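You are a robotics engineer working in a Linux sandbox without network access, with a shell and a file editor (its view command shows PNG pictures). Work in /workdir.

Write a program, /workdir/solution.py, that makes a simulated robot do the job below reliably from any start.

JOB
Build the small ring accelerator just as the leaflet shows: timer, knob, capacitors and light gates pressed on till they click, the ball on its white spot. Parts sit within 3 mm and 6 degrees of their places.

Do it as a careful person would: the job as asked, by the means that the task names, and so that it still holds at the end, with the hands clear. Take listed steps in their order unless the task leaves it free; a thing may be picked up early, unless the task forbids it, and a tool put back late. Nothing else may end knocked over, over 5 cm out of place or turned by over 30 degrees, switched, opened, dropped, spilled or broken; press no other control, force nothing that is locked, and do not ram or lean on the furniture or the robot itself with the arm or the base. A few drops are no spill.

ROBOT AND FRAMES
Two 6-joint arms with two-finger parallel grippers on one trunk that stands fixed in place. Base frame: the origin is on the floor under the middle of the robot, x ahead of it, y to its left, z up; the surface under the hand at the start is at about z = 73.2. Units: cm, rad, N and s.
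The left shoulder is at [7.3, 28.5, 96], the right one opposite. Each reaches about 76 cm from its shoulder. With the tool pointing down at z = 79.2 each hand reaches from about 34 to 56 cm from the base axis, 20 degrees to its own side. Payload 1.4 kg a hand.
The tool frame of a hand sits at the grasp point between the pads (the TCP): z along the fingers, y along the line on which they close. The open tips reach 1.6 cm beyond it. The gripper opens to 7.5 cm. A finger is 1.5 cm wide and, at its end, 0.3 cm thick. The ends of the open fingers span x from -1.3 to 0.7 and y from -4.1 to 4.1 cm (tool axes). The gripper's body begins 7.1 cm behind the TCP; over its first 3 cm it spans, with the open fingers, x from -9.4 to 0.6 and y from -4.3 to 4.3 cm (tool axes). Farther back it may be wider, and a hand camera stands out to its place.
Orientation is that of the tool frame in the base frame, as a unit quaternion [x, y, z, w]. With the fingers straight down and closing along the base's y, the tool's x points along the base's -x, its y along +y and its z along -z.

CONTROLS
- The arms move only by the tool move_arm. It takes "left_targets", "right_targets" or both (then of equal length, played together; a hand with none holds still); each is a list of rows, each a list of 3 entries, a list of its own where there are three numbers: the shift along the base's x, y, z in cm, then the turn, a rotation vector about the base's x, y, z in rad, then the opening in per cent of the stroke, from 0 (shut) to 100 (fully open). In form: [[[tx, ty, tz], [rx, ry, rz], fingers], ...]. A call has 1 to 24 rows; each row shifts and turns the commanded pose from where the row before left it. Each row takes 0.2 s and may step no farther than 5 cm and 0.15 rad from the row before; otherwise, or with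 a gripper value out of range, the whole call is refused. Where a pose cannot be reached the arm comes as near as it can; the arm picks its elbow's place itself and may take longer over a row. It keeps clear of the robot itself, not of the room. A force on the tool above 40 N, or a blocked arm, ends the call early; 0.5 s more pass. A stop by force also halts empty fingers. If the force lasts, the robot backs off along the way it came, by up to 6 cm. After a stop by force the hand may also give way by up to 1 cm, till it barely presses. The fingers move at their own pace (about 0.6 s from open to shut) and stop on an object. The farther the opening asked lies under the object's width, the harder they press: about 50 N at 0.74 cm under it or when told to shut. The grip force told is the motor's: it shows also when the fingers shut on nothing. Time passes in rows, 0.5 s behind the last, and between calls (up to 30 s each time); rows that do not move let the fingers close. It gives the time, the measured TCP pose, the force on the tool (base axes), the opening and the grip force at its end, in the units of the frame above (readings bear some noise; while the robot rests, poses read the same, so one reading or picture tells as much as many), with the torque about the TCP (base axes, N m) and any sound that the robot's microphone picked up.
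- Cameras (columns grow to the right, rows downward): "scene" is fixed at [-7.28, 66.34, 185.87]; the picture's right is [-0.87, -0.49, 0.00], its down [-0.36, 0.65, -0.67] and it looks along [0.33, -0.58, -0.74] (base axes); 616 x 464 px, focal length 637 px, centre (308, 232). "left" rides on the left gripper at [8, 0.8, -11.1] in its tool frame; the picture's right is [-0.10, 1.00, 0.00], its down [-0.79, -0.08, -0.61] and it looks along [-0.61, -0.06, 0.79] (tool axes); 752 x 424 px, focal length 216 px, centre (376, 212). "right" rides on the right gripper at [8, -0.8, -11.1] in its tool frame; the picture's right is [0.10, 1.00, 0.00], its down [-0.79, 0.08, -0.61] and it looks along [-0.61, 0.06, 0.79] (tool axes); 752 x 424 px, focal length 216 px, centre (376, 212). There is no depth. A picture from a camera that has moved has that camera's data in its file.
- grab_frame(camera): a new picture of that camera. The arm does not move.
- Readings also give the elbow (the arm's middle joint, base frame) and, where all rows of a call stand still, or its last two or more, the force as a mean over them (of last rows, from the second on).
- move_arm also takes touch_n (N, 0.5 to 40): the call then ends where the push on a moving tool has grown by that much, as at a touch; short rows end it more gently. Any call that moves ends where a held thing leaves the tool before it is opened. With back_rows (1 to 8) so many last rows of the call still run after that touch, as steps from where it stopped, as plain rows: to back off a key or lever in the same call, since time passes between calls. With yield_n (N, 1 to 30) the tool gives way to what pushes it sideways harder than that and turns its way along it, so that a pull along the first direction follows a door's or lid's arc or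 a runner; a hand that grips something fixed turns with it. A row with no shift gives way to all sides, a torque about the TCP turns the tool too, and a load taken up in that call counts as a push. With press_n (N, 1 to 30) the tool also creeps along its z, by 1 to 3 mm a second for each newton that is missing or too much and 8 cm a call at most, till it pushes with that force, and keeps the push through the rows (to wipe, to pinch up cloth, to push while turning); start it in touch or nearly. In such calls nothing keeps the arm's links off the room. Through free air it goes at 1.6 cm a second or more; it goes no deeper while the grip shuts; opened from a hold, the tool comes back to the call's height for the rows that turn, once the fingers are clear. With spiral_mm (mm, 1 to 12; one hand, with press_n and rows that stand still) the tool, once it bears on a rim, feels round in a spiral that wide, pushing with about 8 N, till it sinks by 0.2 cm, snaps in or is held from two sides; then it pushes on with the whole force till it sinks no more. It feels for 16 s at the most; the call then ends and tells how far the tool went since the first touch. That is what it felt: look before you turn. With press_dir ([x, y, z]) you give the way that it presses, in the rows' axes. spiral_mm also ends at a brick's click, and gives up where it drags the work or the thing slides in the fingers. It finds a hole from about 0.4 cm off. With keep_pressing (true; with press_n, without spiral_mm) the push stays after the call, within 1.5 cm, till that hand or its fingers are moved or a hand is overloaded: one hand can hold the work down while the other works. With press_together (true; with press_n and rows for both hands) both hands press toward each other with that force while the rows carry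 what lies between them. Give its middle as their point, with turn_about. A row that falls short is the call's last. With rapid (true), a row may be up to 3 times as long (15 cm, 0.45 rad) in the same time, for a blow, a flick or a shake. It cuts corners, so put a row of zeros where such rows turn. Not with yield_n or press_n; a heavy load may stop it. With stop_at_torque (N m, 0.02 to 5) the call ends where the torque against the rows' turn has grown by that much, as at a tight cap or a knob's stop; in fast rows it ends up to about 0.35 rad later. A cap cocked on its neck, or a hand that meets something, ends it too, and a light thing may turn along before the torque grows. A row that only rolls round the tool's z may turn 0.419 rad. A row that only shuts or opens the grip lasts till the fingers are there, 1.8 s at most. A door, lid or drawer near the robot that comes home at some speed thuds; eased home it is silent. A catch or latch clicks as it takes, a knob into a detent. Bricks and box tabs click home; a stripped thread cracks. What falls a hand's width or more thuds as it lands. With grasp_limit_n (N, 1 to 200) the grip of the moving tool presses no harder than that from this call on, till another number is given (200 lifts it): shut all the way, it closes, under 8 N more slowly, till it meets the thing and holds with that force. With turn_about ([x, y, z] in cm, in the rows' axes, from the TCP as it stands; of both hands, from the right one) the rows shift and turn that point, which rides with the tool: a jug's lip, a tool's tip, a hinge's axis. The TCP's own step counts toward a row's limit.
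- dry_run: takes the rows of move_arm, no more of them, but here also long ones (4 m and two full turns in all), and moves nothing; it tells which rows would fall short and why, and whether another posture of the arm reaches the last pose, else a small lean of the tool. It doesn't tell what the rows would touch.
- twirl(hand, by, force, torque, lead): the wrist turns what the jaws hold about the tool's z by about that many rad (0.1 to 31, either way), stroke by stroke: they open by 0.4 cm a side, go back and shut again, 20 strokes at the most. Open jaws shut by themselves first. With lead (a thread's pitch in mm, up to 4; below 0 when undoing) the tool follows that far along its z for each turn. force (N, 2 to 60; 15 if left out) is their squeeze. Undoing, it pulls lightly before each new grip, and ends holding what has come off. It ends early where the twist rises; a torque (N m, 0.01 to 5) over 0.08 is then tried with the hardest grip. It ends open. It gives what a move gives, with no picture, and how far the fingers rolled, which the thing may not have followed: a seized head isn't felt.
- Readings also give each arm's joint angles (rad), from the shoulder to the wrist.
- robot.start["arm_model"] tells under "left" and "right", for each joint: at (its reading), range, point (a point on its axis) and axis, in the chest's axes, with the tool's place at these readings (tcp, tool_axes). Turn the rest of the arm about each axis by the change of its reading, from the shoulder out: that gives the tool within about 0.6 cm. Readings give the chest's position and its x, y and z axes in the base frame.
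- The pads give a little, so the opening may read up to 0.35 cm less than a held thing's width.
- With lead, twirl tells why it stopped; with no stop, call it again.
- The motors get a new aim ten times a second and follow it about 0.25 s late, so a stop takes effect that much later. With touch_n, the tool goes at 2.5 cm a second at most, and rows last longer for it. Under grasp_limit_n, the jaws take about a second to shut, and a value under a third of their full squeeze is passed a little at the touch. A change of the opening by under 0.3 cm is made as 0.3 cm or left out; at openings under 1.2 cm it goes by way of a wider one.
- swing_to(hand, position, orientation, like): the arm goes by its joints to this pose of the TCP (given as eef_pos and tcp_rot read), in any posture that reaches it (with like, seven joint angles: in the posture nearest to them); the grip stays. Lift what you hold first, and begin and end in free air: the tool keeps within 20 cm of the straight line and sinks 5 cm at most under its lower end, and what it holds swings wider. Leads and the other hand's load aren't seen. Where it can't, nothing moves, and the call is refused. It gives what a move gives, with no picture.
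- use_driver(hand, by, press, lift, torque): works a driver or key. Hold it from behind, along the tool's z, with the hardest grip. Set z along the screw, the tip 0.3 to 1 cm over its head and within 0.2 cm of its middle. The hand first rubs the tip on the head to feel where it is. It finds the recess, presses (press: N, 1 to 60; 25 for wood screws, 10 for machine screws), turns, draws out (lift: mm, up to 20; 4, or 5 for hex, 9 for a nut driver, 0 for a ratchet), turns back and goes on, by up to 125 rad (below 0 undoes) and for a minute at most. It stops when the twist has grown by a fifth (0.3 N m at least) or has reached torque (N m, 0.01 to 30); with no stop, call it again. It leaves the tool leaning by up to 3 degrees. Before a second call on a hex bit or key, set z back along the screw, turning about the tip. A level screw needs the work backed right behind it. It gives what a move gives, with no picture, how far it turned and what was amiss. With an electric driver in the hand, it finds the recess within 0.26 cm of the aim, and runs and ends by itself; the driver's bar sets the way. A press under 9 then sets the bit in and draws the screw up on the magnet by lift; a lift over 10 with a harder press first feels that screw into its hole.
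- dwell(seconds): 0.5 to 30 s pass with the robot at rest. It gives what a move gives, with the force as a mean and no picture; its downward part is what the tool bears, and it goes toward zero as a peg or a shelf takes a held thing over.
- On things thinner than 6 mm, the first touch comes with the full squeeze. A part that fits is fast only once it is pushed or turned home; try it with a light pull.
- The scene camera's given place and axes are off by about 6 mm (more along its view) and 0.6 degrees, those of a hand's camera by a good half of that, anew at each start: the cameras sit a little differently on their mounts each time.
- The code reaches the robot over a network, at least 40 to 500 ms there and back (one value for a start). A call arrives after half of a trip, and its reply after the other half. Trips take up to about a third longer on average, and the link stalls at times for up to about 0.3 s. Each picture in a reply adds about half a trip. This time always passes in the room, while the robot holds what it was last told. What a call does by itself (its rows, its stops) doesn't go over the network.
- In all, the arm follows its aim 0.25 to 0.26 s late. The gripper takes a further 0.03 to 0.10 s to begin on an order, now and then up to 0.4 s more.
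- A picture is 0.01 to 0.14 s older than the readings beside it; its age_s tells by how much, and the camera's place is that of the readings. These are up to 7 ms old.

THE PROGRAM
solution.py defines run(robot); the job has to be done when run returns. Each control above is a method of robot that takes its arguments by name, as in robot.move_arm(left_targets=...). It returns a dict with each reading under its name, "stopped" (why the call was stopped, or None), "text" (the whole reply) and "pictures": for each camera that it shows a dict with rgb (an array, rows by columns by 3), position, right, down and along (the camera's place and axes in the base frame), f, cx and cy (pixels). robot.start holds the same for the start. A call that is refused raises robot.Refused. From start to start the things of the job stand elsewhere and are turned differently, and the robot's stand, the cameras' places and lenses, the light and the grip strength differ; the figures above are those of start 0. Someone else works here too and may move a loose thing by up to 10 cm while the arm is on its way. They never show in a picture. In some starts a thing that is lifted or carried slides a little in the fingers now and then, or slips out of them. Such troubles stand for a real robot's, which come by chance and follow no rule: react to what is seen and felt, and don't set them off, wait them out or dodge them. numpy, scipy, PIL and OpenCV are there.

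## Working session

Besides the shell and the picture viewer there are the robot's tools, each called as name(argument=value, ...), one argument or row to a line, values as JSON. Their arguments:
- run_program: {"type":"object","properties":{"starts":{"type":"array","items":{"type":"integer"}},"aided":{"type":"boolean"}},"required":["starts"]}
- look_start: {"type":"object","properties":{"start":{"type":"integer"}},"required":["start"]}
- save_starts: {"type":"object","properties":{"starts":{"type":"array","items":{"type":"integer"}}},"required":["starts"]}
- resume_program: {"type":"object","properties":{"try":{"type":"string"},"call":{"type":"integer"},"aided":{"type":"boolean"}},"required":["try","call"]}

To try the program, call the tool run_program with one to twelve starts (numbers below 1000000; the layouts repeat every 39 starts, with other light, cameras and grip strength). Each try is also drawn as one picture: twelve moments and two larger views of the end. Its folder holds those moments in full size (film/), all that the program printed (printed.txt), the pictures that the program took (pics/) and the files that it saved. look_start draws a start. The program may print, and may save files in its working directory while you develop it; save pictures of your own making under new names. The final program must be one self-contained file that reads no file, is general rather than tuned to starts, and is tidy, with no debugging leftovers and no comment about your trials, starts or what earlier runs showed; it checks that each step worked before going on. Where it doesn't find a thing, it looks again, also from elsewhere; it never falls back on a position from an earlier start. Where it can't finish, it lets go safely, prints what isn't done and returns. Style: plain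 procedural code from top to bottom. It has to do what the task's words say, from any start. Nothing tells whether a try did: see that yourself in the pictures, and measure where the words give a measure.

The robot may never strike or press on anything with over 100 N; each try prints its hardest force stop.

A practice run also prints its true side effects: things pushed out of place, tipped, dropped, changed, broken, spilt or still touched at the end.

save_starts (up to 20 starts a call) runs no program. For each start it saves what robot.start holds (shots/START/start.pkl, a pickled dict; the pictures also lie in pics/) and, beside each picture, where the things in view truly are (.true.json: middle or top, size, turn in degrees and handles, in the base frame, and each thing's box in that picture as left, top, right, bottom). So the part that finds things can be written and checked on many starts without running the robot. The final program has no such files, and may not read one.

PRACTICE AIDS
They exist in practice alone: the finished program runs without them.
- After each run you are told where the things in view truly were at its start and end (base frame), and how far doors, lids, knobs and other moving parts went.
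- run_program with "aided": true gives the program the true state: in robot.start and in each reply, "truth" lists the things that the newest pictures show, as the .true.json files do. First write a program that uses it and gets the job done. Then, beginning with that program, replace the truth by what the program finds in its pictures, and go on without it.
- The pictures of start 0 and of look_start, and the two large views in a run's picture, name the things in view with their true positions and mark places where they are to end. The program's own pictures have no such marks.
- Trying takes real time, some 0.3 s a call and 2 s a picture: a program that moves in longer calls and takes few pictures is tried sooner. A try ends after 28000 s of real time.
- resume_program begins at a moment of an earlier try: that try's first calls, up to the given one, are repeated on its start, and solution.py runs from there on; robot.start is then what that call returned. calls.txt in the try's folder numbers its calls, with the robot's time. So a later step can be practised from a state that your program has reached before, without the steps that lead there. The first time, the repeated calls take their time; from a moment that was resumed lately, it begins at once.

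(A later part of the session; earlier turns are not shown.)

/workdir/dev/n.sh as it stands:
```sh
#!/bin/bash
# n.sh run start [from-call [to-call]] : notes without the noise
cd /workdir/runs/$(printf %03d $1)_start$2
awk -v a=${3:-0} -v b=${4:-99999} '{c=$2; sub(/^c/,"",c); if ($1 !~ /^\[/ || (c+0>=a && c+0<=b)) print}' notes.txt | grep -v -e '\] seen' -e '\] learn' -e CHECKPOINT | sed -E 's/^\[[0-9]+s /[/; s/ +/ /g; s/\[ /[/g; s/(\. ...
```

View /workdir/runs/010_start16/film.png

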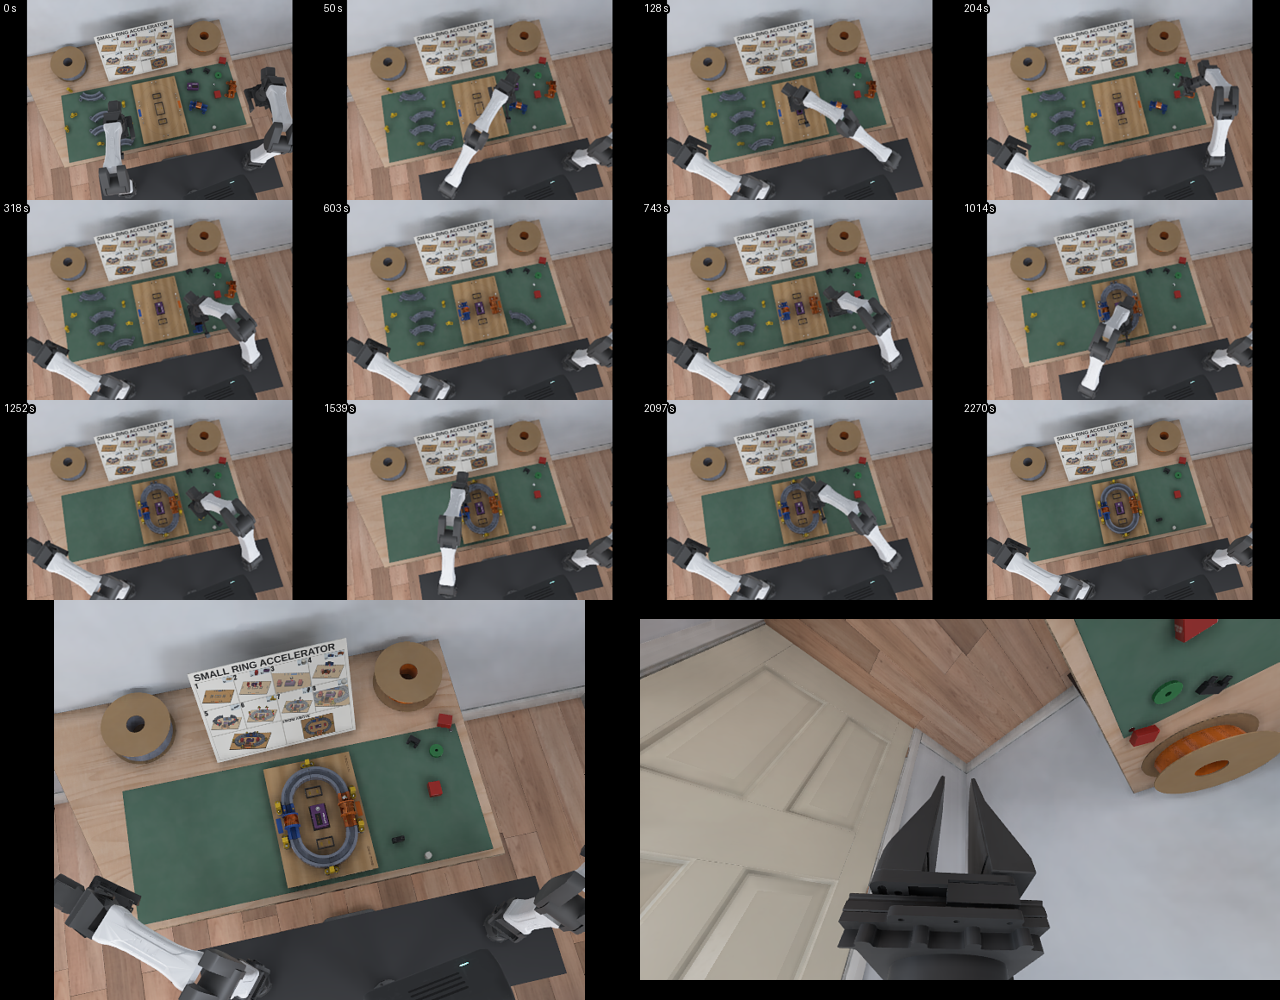

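```bash
cd /workdir; grep -E 'MOVE|TROUBLE|TEXT|held at|check |NOT F|pressed' runs/010_start16/notes.txt | sed -E 's/ +/ /g; s/\[ /[/g; s/(\.[0-9])[0-9]+/\1/g; s/ p[0-9]+\]/]/; s/ to \[[^]]*\]//' | cut -c1-110 | awk '/MOVE|TROUBLE/{printf "\n%s", $0; next} {sub(/^\[[^]]*\]/,""); printf " |%s", $0}' | cut -c1-330
```

```text
[158s c49] MOVE timer right [53.2 -15.2 74.1] 4.0 1.0 True 2.7 [0.0 0.1 -0.9] | recheck blue coil False 0.7 1.0 [0.0 1.0 -0.7 -0.3 -1.4 0.2] | recheck light gate False 0.8 1.0 [0.7 0.1 -2.0 -0.1 -0.2 1.2] | recheck light gate False 0.7 0.8 [-7.6 0.6 -3.1 -3.1 5.9 -0.0] | recheck timer True 0.8 1.0 [-0.8 0.3 0.0 0.7 0.5 0.3] | he
[254s c82] MOVE capacitor right [45.5 -27.8 74.2 ] 4.0 1.0 False 4.6 [0.0 0.7 -0.7] | recheck blue coil False 0.7 0.9 [-0.4 0.8 1.9 0.7 1.5 0.4] | recheck green disc False 0.9 1.1 [2. 5.1 -0.4 0.0 -0.0 3.9] | recheck ball False 0.7 0.9 [-0.1 1.0 0.2 -0. -0. 0.0] | recheck capacitor True 0.8 1.1 [0.2 3.2 -0.3 -0.0 0.1 0.8]
[273s c89] TROUBLE the part is not between the fingers
[281s c92] MOVE capacitor right [45.5 -27.5 74.1] 4.0 1.0 False 4.6 [0.0 0.7 -0.7] | recheck blue coil False 0.7 0.9 [-0.7 0.7 0.1 0.1 0.0 -0.0] | recheck green disc False 0.9 1.0 [-3.0 -2.3 1.5 1.3 -1.2 0.7 ] | recheck light gate False 0.8 1.0 [-1.4 1.2 3.0 0.3 0.0 -0.0] | recheck ball False 0.7 0.9 [-0.1 0.9 0.0 0. -0. 0.0] | 
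[296s c98] TROUBLE the part is not between the fingers
[303s c101] MOVE capacitor right [45.5 -27.4 74.2 ] 4.0 1.0 False 5.2 [0.0 0.7 -0.7] | recheck blue coil False 0.7 0.9 [0.5 -0.4 0.1 -0.0 -0.1 -0.1] | recheck green disc False 0.9 1.0 [0.4 0.6 -0.0 -0.9 -0.3 -0.1] | recheck light gate False 0.8 1.0 [-0.5 -1.2 0.6 -0.2 0.0 0.1 ] | recheck ball False 0.7 0.9 [1.2 1.3 -0.4 -0. 0. 0
[318s c108] TROUBLE the part is not between the fingers
[324s c111] MOVE capacitor right [45.5 -27.5 74.2 ] 4.0 1.0 False 5.2 [0.0 0.7 -0.7] | recheck blue coil False 0.7 0.9 [0.1 -0.3 -0.5 0.0 0.1 -0.1] | recheck green disc False 0.9 1.0 [-0.9 -1.6 -0.1 0.7 0.1 -0.5 ] | recheck light gate False 0.8 1.0 [0.4 -0.5 -0.7 -0.0 0.0 -0.0] | recheck ball False 0.7 0.9 [-1.3 -3.9 0.8 0. -0. 
[339s c117] TROUBLE the part is not between the fingers
[346s c120] MOVE capacitor right [45.5 -27.5 74.1] 4.0 1.0 False 5.1 [0.0 0.7 -0.6] | recheck blue coil False 0.7 0.9 [0.5 -1.0 0.5 0.0 -0.1 -0.0] | recheck green disc False 0.8 1.0 [1.4 -0.3 -0.0 -0.7 0.2 1.7] | recheck light gate False 0.8 1.0 [-2.9 -3.8 1.4 -0.2 0.3 1.1] | recheck ball False 0.7 0.9 [1.2 1.7 -0.7 -0. 0. -0. ]
[362s c126] TROUBLE the part is not between the fingers
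[369s c129] MOVE capacitor right [45.5 -27.7 74.2] 4.0 1.0 False 4.8 [0.0 0.7 -0.6] | recheck blue coil False 0.7 0.9 [-0.8 2. -0.1 0.2 0. -0.1] | recheck green disc False 0.9 1.1 [3.3 4.2 -1.4 -0.1 1.0 -7.0] | recheck light gate False 0.8 1.0 [2.2 3.4 -0.9 0.1 -0.3 -1.4] | recheck ball False 0.7 0.9 [0.0 1.2 0.1 0. 0. 0.0] | re
[386s c135] TROUBLE the part is not between the fingers
[393s c138] MOVE capacitor right [45.5 -27.5 74.2] 4.0 1.0 False 5.5 [0.0 0.7 -0.6] | recheck blue coil False 0.7 0.9 [0.5 -1.3 0.0 -0.2 0.0 0.1] | recheck green disc False 0.8 1.1 [-0.7 -1.6 0.3 0.0 0.0 -8.3] | recheck light gate False 0.8 1.0 [0.6 -0.5 -0.4 0.2 0.1 0.1] | recheck ball False 0.7 0.9 [-0.1 -0.7 -0.2 -0. -0. 0. ]
[409s c144] TROUBLE the part is not between the fingers
[416s c147] MOVE capacitor right [45.5 -27.6 74.2] 4.0 1.0 False 5.4 [0.0 0.7 -0.6] | recheck blue coil False 0.7 0.9 [-0.2 0.1 0.1 -0.0 -0.1 0.1] | recheck green disc False 0.9 1.0 [-2.1 -0.4 1.1 -0.3 -1.1 -4.7] | recheck light gate False 0.8 1.0 [-0.7 0.3 0.4 -0.6 -0.5 -0.1] | recheck ball False 0.7 1.0 [-0.3 0.5 0.3 0. -0. 0.
[432s c153] TROUBLE the part is not between the fingers
[437s c156] MOVE knob left [27.5 -21.2 74.0] 1.9 1.0 True 1.1 [-0.1 -0.1 -0.9] | recheck knob True 0.8 1.0 [1.7 -2.2 -0.3 -0. -0.1 -3.6]
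[459s c160] MOVE knob right [27.6 -21.4 74.0] 1.9 1.0 True 1.1 [-0.0 -0.1 -0.9] | recheck blue coil False 0.8 1.0 [-0.8 -1.6 -1.7 -0.2 0.1 -0.4] | recheck knob True 0.8 1.0 [-2.0 1.6 0.0 -0.1 -0.0 0.3]
[486s c168] TROUBLE the part is not between the fingers
[492s c171] MOVE knob right [27.4 -21.2 74.0] 1.9 1.0 True 1.1 [-0.0 -0.1 -0.9] | recheck knob True 0.8 1.0 [-0.3 -0.7 -0.0 0.0 0.0 -5.1]
[504s c177] TROUBLE the part is not between the fingers
[508s c180] MOVE knob left [27.4 -21.3 74.0] 1.9 1.0 True 1.5 [-0.1 -0.1 -0.9] | recheck knob True 0.8 1.0 [1.6 0.9 -0.0 -0.1 -0.0 6.2]
[525s c184] MOVE blue coil right [41.0 -15.5 75.1 ] 4.6 1.0 False 3.6 [-0. -0. -1.] | recheck capacitor False 0.7 1.0 [0.2 -5.3 -0.6 2.0 -0.4 -0.5 ] | recheck blue coil True 0.9 1.1 [0.6 -0.4 -0.1 0.1 -0.1 0.1]
[584s c206] MOVE blue coil left [31.6 -12.1 75.2 ] 4.6 1.0 True 0.6 [-0. 0. -1.] | recheck knob False 0.7 1.0 [-0.1 0.9 -0.0 -0.5 0.2 4.8] | recheck blue coil True 0.9 1.1 [0.3 -2.2 -0.5 -0.4 -0.0 -0.1]
[604s c213] TROUBLE the fingers have met something
[608s c216] MOVE blue coil left [31.7 -12.3 75.1] 4.6 1.0 True 1.2 [0. -0.0 -1. ] | recheck knob False 0.8 1.0 [-0.8 -0.6 -0.0 0.0 -0.0 -1.5 ] | recheck blue coil True 0.9 1.1 [-0.7 -0.5 0.3 0.0 0.0 -0.1] | held at [-0.9 0.0 0.8 -0.3 -0.0 0.0] False | check 0.7 [0.3 0.2 0.1 0.3 -0.2 -0.2]
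[684s c250] MOVE orange coil right [46.8 -36.7 75.1] 4.6 1.0 False 3.6 [-0. 0. -1.] | recheck capacitor False 0.9 1.2 [0.8 3.3 -2.6 -2.6 -0.5 -0.5 ] | recheck ball False 0.8 1.0 [-0.4 -1.6 -0.1 0.0 0. -10.8] | recheck orange coil True 0.8 1.0 [-0.4 0.1 -0.1 0.0 0.2 -0.0]
[738s c273] MOVE orange coil right [38.1 -17.2 75.2 ] 4.6 1.0 True 0.6 [0. 0. -1.] | recheck knob False 0.6 0.8 [-0.6 1.2 0.4 0.1 -0.3 -2.3 ] | recheck orange coil True 0.7 1.0 [-1.5 -1.2 -1.2 -0.0 -0.2 0.1] | held at [0.1 -0.1 0.0 -0.0 0.2 -0.0] False | check 0.7 [-0.3 0.1 0.3 0.2 0.0 -0.0]
[808s c303] MOVE track curve left [29.4 31.2 74.1] 3.2 1.0 True 0.7 [0. -0.0 -1. ] | recheck track curve False 0.8 1.1 [1.3 -2.6 -0.1 -0.3 0.2 -0.1] | recheck lock clip False 0.9 1.2 [0.9 -2.1 0.4 -0.1 -0.7 0.5] | recheck track curve True 0.8 1.0 [1.2 -2.1 0.8 0.2 0.1 -1.2] | held at [-1.7 1.1 -24.1 -0.0 0.6 0.1 ] False | held a
[1123s c403] TROUBLE the part does not go onto its place
[1175s c420] MOVE track curve right [34.5 -15.0 74.4 ] 3.2 1.0 True 0.9 [0. 0. -1.] | recheck knob False 0.8 1.1 [1.3 0.1 -0.0 0.7 0.8 8.2] | recheck track curve True 0.8 1.0 [-0.4 -0.1 -2.1 0.0 -0.0 -2.1] | held at [-0.9 -1.8 -18.0 -0.0 0.4 0.1] False | held at [0.7 0.0 -18.2 -0.1 -0.1 0.0] False | held at [-0.4 0.0 -17.9 -0.0 
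[1449s c536] TROUBLE the part does not go onto its place
[1490s c553] MOVE track curve right [38.2 -17.2 74.4 ] 3.2 1.0 True 0.4 [0. 0.1 -0.9] | recheck knob False 0.6 0.8 [1.3 1.5 0.1 -0.3 -0.8 0.6] | recheck track curve True 0.9 1.1 [-0.2 -2.9 -1.3 -0.0 -0.5 -3.4] | held at [-2.2 0.6 -1.1 -0.2 0.3 0.0] False | check 0.8 [0.1 -0.2 0.3 -0.1 0.4 -0.0]
[1586s c590] MOVE track curve left [47.1 38.3 74.3 ] 3.2 1.0 True 0.4 [-0.0 0.1 -0.9] | recheck track curve False 0.9 1.1 [-0.4 2.6 -0.4 0.1 -1.1 0.1] | recheck track curve False 0.9 1.1 [0.2 1.0 0.1 0.6 0.6 0.3] | recheck lock clip False 0.8 1.1 [-0.2 -0.1 -1.1 0.1 0.9 -0.5] | recheck track curve True 0.9 1.2 [0.2 1.0 -0.1 0.0 
[1670s c621] MOVE track curve left [39.5 39.5 74.2] 3.2 1.0 True 1.4 [0.0 -0.1 -0.9] | recheck lock clip False 0.8 1.1 [0.5 -0.0 -0.0 -0.2 -0.2 0.1] | recheck lock clip False 0.8 1.1 [-0.6 3.2 0.3 -0.2 1.1 -0.1] | recheck track curve True 0.9 1.1 [-0.0 0.3 0.2 -0.1 1.2 -0.1] | held at [0.1 -0.5 0.9 0.0 0.0 -0.0] False | check 0.
[1764s c659] MOVE track curve left [59.6 42.6 74.3] 3.2 1.0 False 6.0 [0.0 0.1 -0.9] | recheck lock clip False 0.8 1.1 [2.3 2.1 -0.9 0.5 0.6 -0.4] | recheck track curve True 0.9 1.2 [2.4 1.0 -0.5 -0.1 0.8 -0.1]
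[1829s c684] MOVE track curve right [34.6 -15.2 74.4 ] 3.2 1.0 True 2.9 [0.2 0.2 -0.9] | recheck knob False 0.8 1.0 [-0.7 -1.4 -0.0 0.1 -0.6 9.8] | recheck track curve True 0.9 1.1 [2.3 1.8 -1.1 -0.0 -0.1 0.1] | held at [-0.2 0.4 -14.8 0. 0.3 0.0] False | held at [-0.5 0.3 0.1 -0.1 0.0 0.0] False | check 0.7 [0.0 0.1 -0.0 -0.1 0
[1947s c732] MOVE lock clip left [39.9 24.7 74.3] 1.2 1.0 True 0.9 [-0.1 0.0 -0.9] | recheck lock clip True 0.9 1.1 [-1.1 -1.5 0.0 -0.0 -0.4 -0.0] | held at [0.0 1.2 -1.0 0.2 0.4 0.1] False | check 0.8 [0.1 -0.8 -0.2 -0.3 0.0 -0.2]
[2016s c761] MOVE lock clip left [51.6 25.5 74.3] 1.2 1.0 True 0.9 [0.0 0.1 -0.9] | recheck lock clip True 0.8 1.1 [0.3 3.0 0.0 -0.3 0.3 -1.3] | held at [-1.3 1.6 -0.4 0.0 0.2 0.2] False | check 0.8 [-0.0 0.5 0.4 0.1 0.2 -0.1]
[2095s c795] MOVE lock clip left [32.0 42.0 74.2] 1.2 1.0 True 1.4 [-0.3 0.0 -0.9] | recheck lock clip True 0.8 1.1 [0.5 0.5 1.4 0.3 -0.3 -0.3] | held at [-0.0 0.4 0.9 0.0 -0.0 0. ] False | check 0.8 [0.4 -0.3 -0.5 -0.3 -0.2 -1.1]
[2171s c823] MOVE lock clip left [51.4 54.5 74.2] 1.4 1.0 True 1.5 [-0. 0.0 -1. ] | recheck lock clip False 0.5 0.7 [8.5 13.1 0.8 -2.0 0.5 -1.8] | recheck lock clip False 0.6 0.8 [9.9 4.7 0.3 -0.2 -0.0 0.0] | recheck lock clip True 0.9 1.1 [9.2 8.9 2.7 -1.0 -0.4 1.8]
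[2177s c825] TROUBLE a pose lies out of reach
[2180s c827] MOVE lock clip left [52.3 55.4 74.5] 1.4 1.0 True 1.5 [0. -0. -1.] | recheck lock clip False 0.9 1.1 [2.1 1.2 0.5 -1.5 0.9 0.2] | recheck lock clip False 0.8 1.0 [1.9 -1.2 -0.5 -0.1 -0.5 0.7] | recheck lock clip True 0.9 1.1 [-9.3 -9.7 -1.5 -0.1 0.1 -1.6] | held at [-0.8 1.7 2.1 0.2 0.2 -0.0] False | check 0.8 [0.3 
[2278s c864] MOVE lock clip left [44.4 59.1 74.3] 1.4 1.0 True 3.1 [0.3 0.0 -0.9] | recheck lock clip True 0.9 1.2 [-0.9 -1.3 0.0 0.4 -2.6 0.6] | held at [-1.5 -1.6 1.2 0.1 0.2 -0.3 ] False | check 0.7 [0.6 -1.6 -0.5 -1.9 -1.2 -2.9]
[2379s c897] MOVE lock clip left [66.9 55. 74.1] 1.4 1.0 False 7.6 [0.5 0.5 -0.6] | recheck lock clip True 0.8 1.0 [-8.9 -5.4 -4.0 1.5 1.0 -2.7]
[2439s c921] MOVE lock clip right [33.9 -15.2 74.4 ] 1.2 1.0 False 8.0 [0. 0. -1.] | recheck knob False 0.9 1.2 [-0.0 0.2 0.1 -0.6 -0.5 0.5] | recheck lock clip True 0.9 1.1 [4.9 -8.0 -1.0 0.0 -0.7 -0.3]
[2492s c944] MOVE lock clip left [33.5 -14.4 74.4 ] 1.2 1.0 True 4.0 [-0. -0.5 -0.8] | recheck knob False 0.4 0.6 [-2.5 1.6 0.1 0.3 0.1 1.0] | recheck lock clip True 0.8 1.1 [-3.5 1.9 -1.8 -0.8 -0.1 -0.3] | held at [-1.4 0.9 -0.4 0.0 0.2 0.1] False | check 0.9 [0.1 0.1 1.5 -2.3 -0.4 -0.2]
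[2614s c983] MOVE light gate right [62.9 -15.4 73.7] 3.4 1.0 False 5.5 [0.6 0.1 -0.7] | recheck light gate False 0.9 1.1 [1.4 -1.8 -1.9 0.4 0.4 0.2] | recheck light gate True 0.7 0.9 [4.3 -4.2 0.2 -1.0 -2.6 -2.0]
[2676s c1007] MOVE light gate left [30.4 -11.1 74.9] 3.4 1.0 True 1.1 [0. -0. -1.] | recheck knob False 0.5 0.7 [-1.6 5.2 -0.0 0.3 0.2 -1.2] | recheck light gate True 0.6 0.7 [-5.2 6.1 0.5 -0.0 -0.1 0. ] | held at [-1.0 1.7 -22.3 0.2 0.7 0.0] False | held at [-1. -1.8 -26.6 0.1 1.1 -0.0] False | held at [-5.5 5.7 -43.7 2.5 2.3 0
[2893s c1041] TROUBLE the part does not go onto its place
[2944s c1056] MOVE light gate left [33.6 -14.6 74.9] 3.4 1.0 True 1.1 [-0. -0. -1.] | recheck knob False 0.4 0.6 [-14.3 -7.7 0.0 1.3 -0.0 1.4] | recheck light gate True 0.6 0.7 [-4.7 -0.5 -0.0 -0.0 -0.0 0.3] | held at [-0.4 0.4 2.6 -0.1 0.0 -0.1] False | pressed False [-0.5 1.5 5.1 0.0 0.2 0.2] [-0.2 0.3 18. ] | held at [-0.1 0.
[3527s c1184] TROUBLE the part does not go onto its place
[3566s c1201] MOVE light gate right [33.5 -14.5 74.9] 3.4 1.0 True 1.4 [0. 0. -1.] | recheck knob False 0.8 1.0 [-1.9 2.4 -0.1 0.0 0.7 23.6] | recheck light gate True 0.7 0.8 [4.8 -1.9 -0.7 -0.2 -0.1 0.9] | held at [-0.7 -1.0 2.8 -0.2 0.5 0.0] False | pressed False [-0.6 -0.9 4.9 -0.3 0.0 -0.0] [-1.2 -1.5 13.8] | held at [-0.1 -
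[4121s c1331] TROUBLE the part does not go onto its place
[4161s c1347] MOVE light gate right [33.4 -14.2 74.9] 3.4 1.0 True 1.4 [0. -0. -1.] | recheck knob False 0.8 1.0 [1.0 0.1 -0.0 -0.0 -0.7 -13.7] | recheck light gate True 0.6 0.8 [-4.3 0.9 0.6 -0.0 0.5 -2.8] | held at [0.4 -0.8 -7.0 -0.1 0.1 -0.1] False | held at [-0.3 -0.8 -6.2 -0.0 0. -0.1] False | held at [-0.8 0.2 -4.7 -0.2 -
[4617s c1454] TROUBLE the part does not go onto its place
[4653s c1470] MOVE light gate right [33.6 -14.1 74.9] 1.3 1.0 True 1.6 [-0. -0. -1.] | recheck knob False 0.7 0.9 [1.6 -0.4 0.1 0.5 0.7 8.5] | recheck light gate True 0.7 0.8 [2.1 -3.3 -0.0 -0.0 0. -0.2] | held at [-0.9 -1.1 -1.5 -0.1 0.1 -0.1] False | pressed False [-0.6 -0.7 0.8 -0.0 0.5 0.0] [-0.5 1.7 16.5] | held at [-0.6 -0
[5260s c1587] TROUBLE the part does not go onto its place
[5300s c1605] MOVE light gate right [33.7 -14.3 74.9] 3.4 1.0 True 2.0 [0. 0. -1.] | recheck knob False 0.8 1.0 [-0.7 -0.3 -0.0 -0.7 -0.5 -11.5] | recheck light gate True 0.6 0.8 [-3.6 2.1 -0.9 -0.1 0.1 -2.7]
[5326s c1614] TROUBLE a pose lies out of reach
[5365s c1630] MOVE light gate right [33.4 -14.3 74.9] 3.4 1.0 True 2.0 [0. -0. -1.] | recheck knob False 0.8 1.0 [-0.5 1.0 0.0 0.4 -0.2 -12.0] | recheck light gate True 0.6 0.8 [-10.3 -1.1 0.4 0.1 0.5 0.1] | held at [-0.1 -0.1 5. -0.1 -0.0 -0.0] False | pressed False [0.3 -0.9 6.7 -0.1 0.0 -0.0] [1.1 0.7 6.9] | held at [0.2 -0.4
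[5808s c1741] TROUBLE the part does not go onto its place
[5848s c1757] MOVE ball right [51.8 -27.7 73.8] 1.4 1.0 True 2.8 [-0. 0. -1.] | recheck capacitor False 0.9 1.1 [-1.3 -3.1 0.9 0.4 0.2 -0.1] | recheck green disc False 0.9 1.0 [-0.9 -6.7 -1.0 0.1 1.4 -9.2] | recheck light gate False 0.8 1.1 [0.8 -0.4 -0.4 -1.4 -1.5 -0.3] | recheck ball True 0.8 1.1 [1.2 -2.9 0.0 -0.0 -0. -24.5]
[5856s c1759] MOVE ball right [51.9 -28.0 73.8] 1.4 1.0 True 3.4 [0. -0. -1.] | recheck capacitor False 0.9 1.1 [0.8 -3.2 -0.7 0.8 0.2 0.0] | recheck light gate False 0.8 1.0 [-0.1 -0.8 0.7 2.6 1.1 0.3 ] | recheck ball True 0.8 1.1 [0.3 -0.7 -0.1 0.0 -0. -2.2] | held at [-0.7 0.3 -2.6 -0.0 0.0 0.2 ] False | check 0.9 [-1.2 -0.7 
```

```bash
cd /workdir; cat > dev/s.py <<'E'
# s.py run start pattern [pattern...] : sheet of overlays; pattern = pic[:tag]
import sys,glob,cv2,numpy as np
d=f'/workdir/runs/{int(sys.argv[1]):03d}_start{sys.argv[2]}/show'; ims=[]; size=330
for p in sys.argv[3:]:
    n,_,t=p.partition(':'); fs=sorted(glob.glob(f'{d}/{int(n):03d}_*{t}*.jpg'))
    for f in fs[-1:]:
        im=cv2.imread(f); k=size/max(im.shape[:2]); im=cv2.resize(im,None,fx=k,fy=k,interpolation=cv2.INTER_AREA)
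        ims.append(np.pad(im,((0,size-im.shape[0]),(0,size-im.shape[1]),(0,0))))
n=min(4,len(ims))
while len(ims)%n: ims.append(ims[0]*0)
cv2.imwrite('/workdir/v/a.png',np.vstack([np.hstack(ims[i:i+n]) for i in range(0,len(ims),n)]))
E
dev/n.sh 10 16 82 90 | grep 'at grasp'; dev/n.sh 10 16 160 170 | grep 'at grasp';  dev/n.sh 10 16 1007 1100 | grep -v -e lower -e settle -e rise -e recheck| head -44; dev/n.sh 10 16 303 360 | grep -v -e lower -e settle -e rise -e recheck
```

```text
[c89 p30] at grasp 0.4 0.0 [-0.0 0.3 0.1 0.0 0.2 0.1]
[c168 p47] at grasp 0.5 0.1 [0.9 0.8 -1.2 0.3 0.1 3.4]
[c1007 p160] MOVE light gate left [30.4 -11.1 74.9] 3.4 1.0 to [41.1 -1.9 76.7] True 1.1 [0. -0. -1.]
[c1016 p162] at grasp 0.3 0.6 [-0.0 0.0 0.1 -0.1 0.2 -0.2]
[c1017 p162] shut 3.2 53.2 [-0.3 -0.2 0.7 0.0 -0.2 0.2] [-0.7 0.0 -0.3 0.2 -0.0 0.1]
[c1019 p163] in hand 0.5 42.3 39.5 [0.1 -0.4 -0.0 1.3 -0.7 -3.4] [-0.8 -1.3 -0.6 2.7 -3.5 0.5]
[c1022 p163] held at [-1.0 1.7 -22.3 0.2 0.7 0.0] False
[c1024 p164] in hand 0.5 40.6 59.9 [0.2 -0.5 0.0 2. -0.5 -3.9] [2.9 -0.4 -4.8 0.2 -1.6 -5.6]
[c1024 p164] stuck [0.9 0.4 -28.5 -0.8 1.6 -2.3]
[c1026 p164] held at [-1. -1.8 -26.6 0.1 1.1 -0.0] False
[c1028 p165] in hand 0.5 52.8 70.8 [-0.2 0.1 0.1 -0.3 -0.0 -0.4] [2.5 -0.1 -6.0 -0.7 -2.0 -0.9]
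[c1028 p165] stuck [4.1 -0.0 -35.5 -0.3 3.6 -0.7]
[c1030 p165] held at [-5.5 5.7 -43.7 2.5 2.3 0.1] False
[c1032 p166] in hand 0.6 69.8 72.4 [0.3 0.2 -0.9 -0.6 -0.4 -0.2 ] [0.3 0.5 -1.1 -2.0 -0.5 -0.6]
[c1032 p166] stuck [2.0 -0.7 -36.7 1.1 1.3 -0.0]
[c1034 p166] held at [-15.4 14.1 -47.9 4.6 4.8 -0.1] False
[c1035 p166] TEXT ['stopped in row 2 (left hand): the force on the tool passed its limit at 40 N (the readings are from after the stop); the commanded pose is now the mea
[c1036 p167] in hand 0.4 56.6 64.7 [0.7 0.1 -0.7 -0.2 0.5 0.2] [2.0 0.3 -2.2 0.4 0.0 -2.7]
[c1036 p167] stuck [-14.6 12.7 -35.1 5.2 2.9 0.5]
[c1038 p167] held at [-14.3 13.1 -32.4 4.1 4.0 -0.1 ] False
[c1040 p168] in hand 0.5 61.3 66.2 [0.5 0.0 -0.0 -0.2 1.0 0.0] [0.3 0.6 -1.7 -2.9 -0.9 1.5]
[c1040 p168] stuck [-22.3 19.0 -33.5 5.3 5.7 -0.4]
[c1041 p168] TROUBLE the part does not go onto its place
[c1043 p169] in hand 0.4 54.9 56.1 [0.4 0.4 0.0 -1.2 1.0 -0.3] [-1.4 0.9 1.4 -2.8 -2.6 -0.1 ]
[c1049 p169] set down [-1.7 1.4 -9.9 -0.1 0.7 0.2]
[c1056 p169] MOVE light gate left [33.6 -14.6 74.9] 3.4 1.0 to [48.0 13.9 76.7] True 1.1 [-0. -0. -1.]
[c1064 p171] at grasp 0.5 0.6 [0.1 0.7 -2.0 -0.2 -0.1 0.6]
[c1067 p171] shut 3.2 53.2 [0.2 -1.7 4.1 -0.2 -0.1 -0.6] [-0.8 -0.1 -0.3 -0.1 0.0 -0.0]
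[c1069 p172] in hand 0.5 49.5 54.7 [1.0 0.3 1.2 -0.1 2.8 -1.1] [-1.0 0.6 2.5 -1.0 -1.8 -1.6 ]
[c1071 p173] in hand 0.5 50.5 57.3 [0.3 1.0 0.2 -0.8 0.8 -0.8] [-2.7 1.3 7.0 -0.6 2.9 -0.5]
[c1081 p173] held at [-0.4 0.4 2.6 -0.1 0.0 -0.1] False
[c1081 p173] press [-0.4 0.4 2.6 -0.1 0.0 -0.1] lag [-0.1 0.9 -13.1] [3.3 -1.2 7.5]
[c1082 p173] press [-0.8 -1.2 2.8 -0.0 0.4 -0.4] lag [-1.0 -0.3 -18.9] [-2.8 0.8 9.3]
[c1083 p173] press [-0.1 0.9 3.6 0.2 0.3 -0.0] lag [-1.2 0.6 -24.2 ] [-2.2 0.5 9.5]
[c1084 p173] press [-0.3 1.0 3.7 0.0 0. -0.0] lag [-1.6 1.6 -30.1] [-3.8 1.5 9.9]
[c1085 p173] press [-1.4 -0.5 3.8 0.1 0.1 -0.1] lag [-3.0 1.0 -36.0] [1.2 0. 13.7]
[c1086 p173] press [-0.8 -0.7 4.6 0.2 0.1 -0.0] lag [-3.9 0.2 -41.3] [0.6 0.2 14.9]
[c1087 p173] pressed False [-0.5 1.5 5.1 0.0 0.2 0.2] [-0.2 0.3 18. ]
[c1089 p174] in hand 0.5 45.4 57.2 [-0.5 1.4 0.1 -1.8 -1. -0.9] [1.0 2.6 4.8 -3.9 7.3 -2.7]
[c1089 p174] stuck [-3.9 -0.5 5.2 -3.1 -6.3 -1.7]
[c1096 p175] in hand 0.5 49.4 59.0 [-1.2 -0.2 1.3 0.5 -0.5 0.4 ] [-4.5 0.0 3.6 -0.1 -4.0 -0. ]
[c303 p67] check 0.7 [-0.3 0.1 0.3 0.2 0.0 -0.0]
[c303 p67] MOVE track curve left [29.4 31.2 74.1] 3.2 1.0 to [33.8 11.7 74.2 ] True 0.7 [0. -0.0 -1. ]
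[c311 p69] at grasp 0.6 0.8 [0.1 0.3 0.3 -0.1 -0.0 -0.0]
[c312 p69] shut 3.2 53.1 [0.1 0.0 -0.3 -0.0 0.1 -0.0] [-0.7 -0.1 -0.4 -0.0 0.2 0.1]
[c315 p70] in hand 0.4 141.9 194.6 [-0.8 -1.2 -0.6 1.4 -0.7 1.6] [-1.3 -0.5 -0.0 -0.6 -0.3 2.5 ]
[c319 p71] in hand 0.5 191.6 198.3 [-0.1 0.0 0.1 -0.0 -0.1 0.0] [-1.5 -0.5 0.7 1.1 -0.9 -0.4]
[c328 p71] held at [-1.7 1.1 -24.1 -0.0 0.6 0.1 ] False
[c330 p72] in hand 0.5 202.3 204.0 [-0.2 -0.1 0.3 0.3 -0.3 0.0] [-1.2 -0.4 0.7 1. -0.5 -0.4]
[c330 p72] stuck [-3.1 1.6 -25.9 -0.5 0.9 0.1]
[c336 p73] in hand 0.5 191.2 196.8 [-0.0 -0.0 0.1 0.1 -0.2 0.0] [-1.7 -0.4 0.9 0.7 -0.8 -0.6]
[c349 p73] held at [-1.3 1.7 -24.3 -0.1 0.6 0.2] False
[c351 p74] in hand 0.5 202.5 203.9 [-0.0 -0.1 0.3 0.3 -0.2 0.1] [-1.4 -0.5 0.9 1. -0.5 -0.4]
[c351 p74] stuck [-3.7 0.3 -25.3 -0.3 0.7 0.0]
[c356 p75] in hand 0.5 192.7 201.2 [-0.0 -0.1 0.0 0.3 -0.1 0.0] [-1.8 -0.5 1.0 1.1 -1.0 -0.5 ]
```

```bash
cd /workdir; python dev/s.py 10 16 30:grasp 47:grasp 161:hover 162:grasp 163:hand 164:hand 172:hand 174:hand 71:hand 72:hand 71:board 164:board
```

```text
(no output)
```

View /workdir/v/a.png

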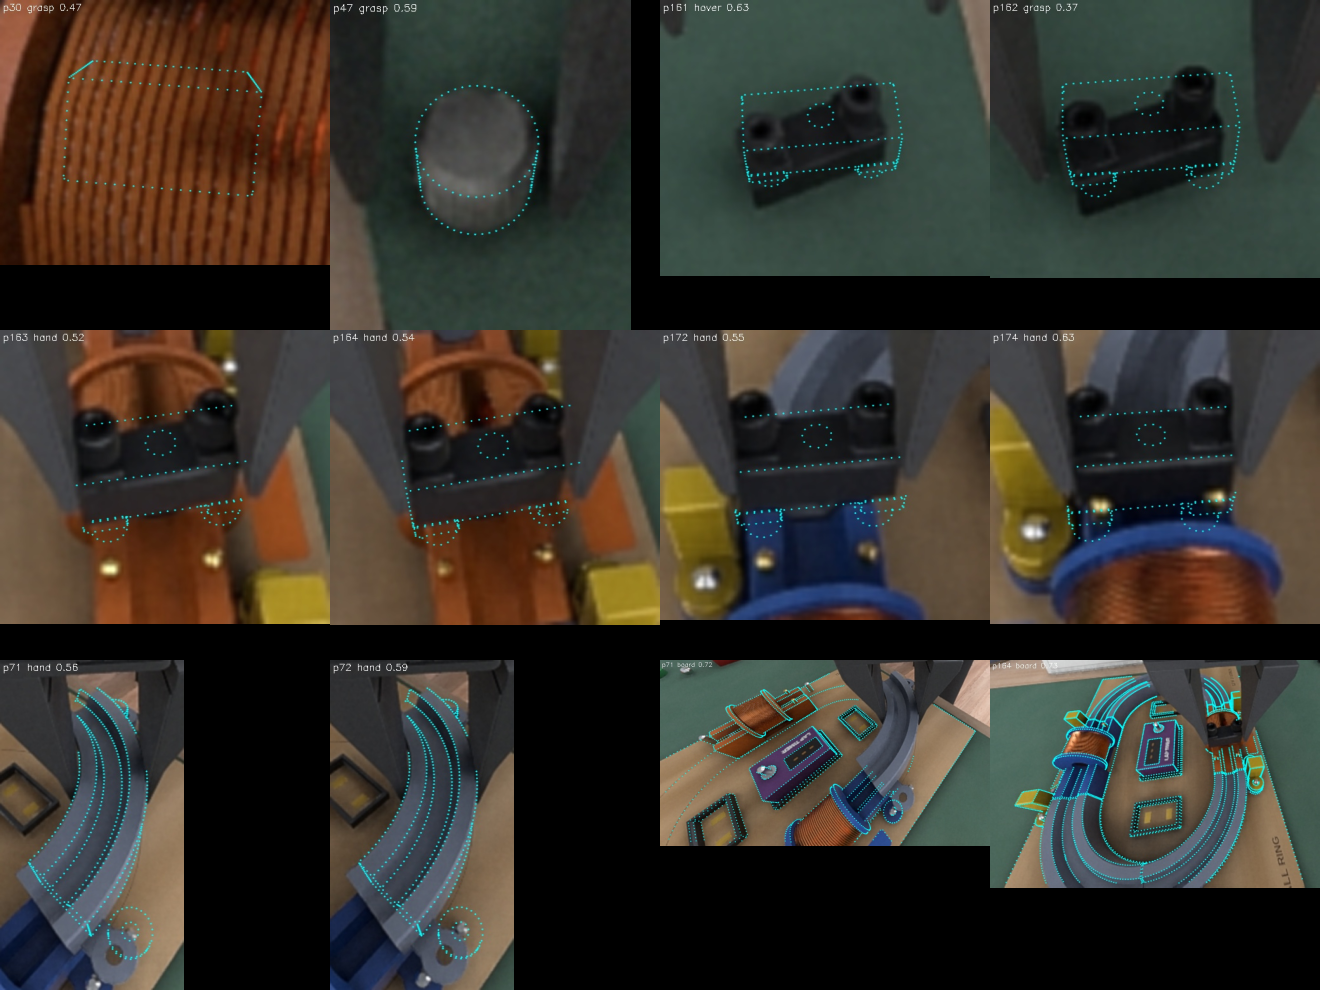

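```bash
cd /workdir && ls -la . src dev && wc -l src/*.py && cat mk.sh
```

```text
.:
total 144
drwxr-xr-x 10 agent agent  4096 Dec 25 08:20 .
drwxr-xr-x 22 root  root   4096 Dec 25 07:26 ..
drwxr-xr-x  2 agent agent  4096 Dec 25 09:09 __pycache__
drwxr-xr-x  2 agent agent  4096 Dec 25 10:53 dev
-rwxr-xr-x  1 agent agent   166 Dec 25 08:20 mk.sh
drwxr-xr-x  2 agent agent  4096 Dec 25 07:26 pics
drwxr-xr-x 24 agent agent  4096 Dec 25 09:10 runs
drwxr-xr-x 22 agent agent  4096 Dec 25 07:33 shots
-rw-r--r--  1 agent agent 94244 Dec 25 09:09 solution.py
drwxr-xr-x  2 agent agent  4096 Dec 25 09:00 src
drwxr-xr-x  3 agent agent  4096 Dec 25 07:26 start0
drwxr-xr-x  2 agent agent  4096 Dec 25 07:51 v

dev:
total 120
drwxr-xr-x  2 agent agent 4096 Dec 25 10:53 .
drwxr-xr-x 10 agent agent 4096 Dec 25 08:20 ..
-rw-r--r--  1 agent agent 2602 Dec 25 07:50 ba.py
-rw-r--r--  1 agent agent 2101 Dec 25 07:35 base.py
-rw-r--r--  1 agent agent  623 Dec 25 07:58 cal4.py
-rw-r--r--  1 agent agent  823 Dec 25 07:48 crops.py
-rw-r--r--  1 agent agent 8169 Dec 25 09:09 e1.py
-rw-r--r--  1 agent agent  361 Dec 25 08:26 ed.py
-rw-r--r--  1 agent agent  901 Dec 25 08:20 fake.py
-rw-r--r--  1 agent agent 3164 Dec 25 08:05 fing.py
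-rw-r--r--  1 agent agent 7189 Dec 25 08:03 geo.py
-rw-r--r--  1 agent agent 4252 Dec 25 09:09 hooks.py
-rw-r--r--  1 agent agent 2114 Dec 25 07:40 kin.py
-rw-r--r--  1 agent agent  505 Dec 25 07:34 mont.py
-rwxr-xr-x  1 agent agent  373 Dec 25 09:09 n.sh
-rw-r--r--  1 agent agent 1606 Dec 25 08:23 off.py
-rw-r--r--  1 agent agent  758 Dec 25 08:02 reach.py
-rw-r--r--  1 agent agent  668 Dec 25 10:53 s.py
-rw-r--r--  1 agent agent 4625 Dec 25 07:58 shapes.py
-rw-r--r--  1 agent agent 2271 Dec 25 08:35 t.py
-rw-r--r--  1 agent agent 1615 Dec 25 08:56 t2.py
-rw-r--r--  1 agent agent  862 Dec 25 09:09 t_a.py
-rw-r--r--  1 agent agent   23 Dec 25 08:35 t_none.py
-rw-r--r--  1 agent agent  892 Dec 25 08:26 t_survey.py
-rw-r--r--  1 agent agent 1945 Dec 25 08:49 tp.py
-rw-r--r--  1 agent agent 1837 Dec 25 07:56 u.py

src:
total 104
drwxr-xr-x  2 agent agent  4096 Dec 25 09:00 .
drwxr-xr-x 10 agent agent  4096 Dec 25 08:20 ..
-rw-r--r--  1 agent agent  6841 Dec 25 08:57 1_core.py
-rw-r--r--  1 agent agent 15632 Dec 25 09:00 2_shapes.py
-rw-r--r--  1 agent agent 14347 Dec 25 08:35 3_fit.py
-rw-r--r--  1 agent agent 14402 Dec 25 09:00 4_find.py
-rw-r--r--  1 agent agent 15874 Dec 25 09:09 5_move.py
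-rw-r--r--  1 agent agent  7782 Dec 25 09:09 6_plan.py
-rw-r--r--  1 agent agent 14252 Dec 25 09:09 7_act.py
  192 src/1_core.py
  333 src/2_shapes.py
  303 src/3_fit.py
  271 src/4_find.py
  360 src/5_move.py
  140 src/6_plan.py
  310 src/7_act.py
 1909 total
#!/bin/bash
# mk.sh [extra files]: development build
cd /workdir; cat src/*.py "$@" dev/hooks.py > solution.py; python -m py_compile solution.py && wc -l solution.py
```

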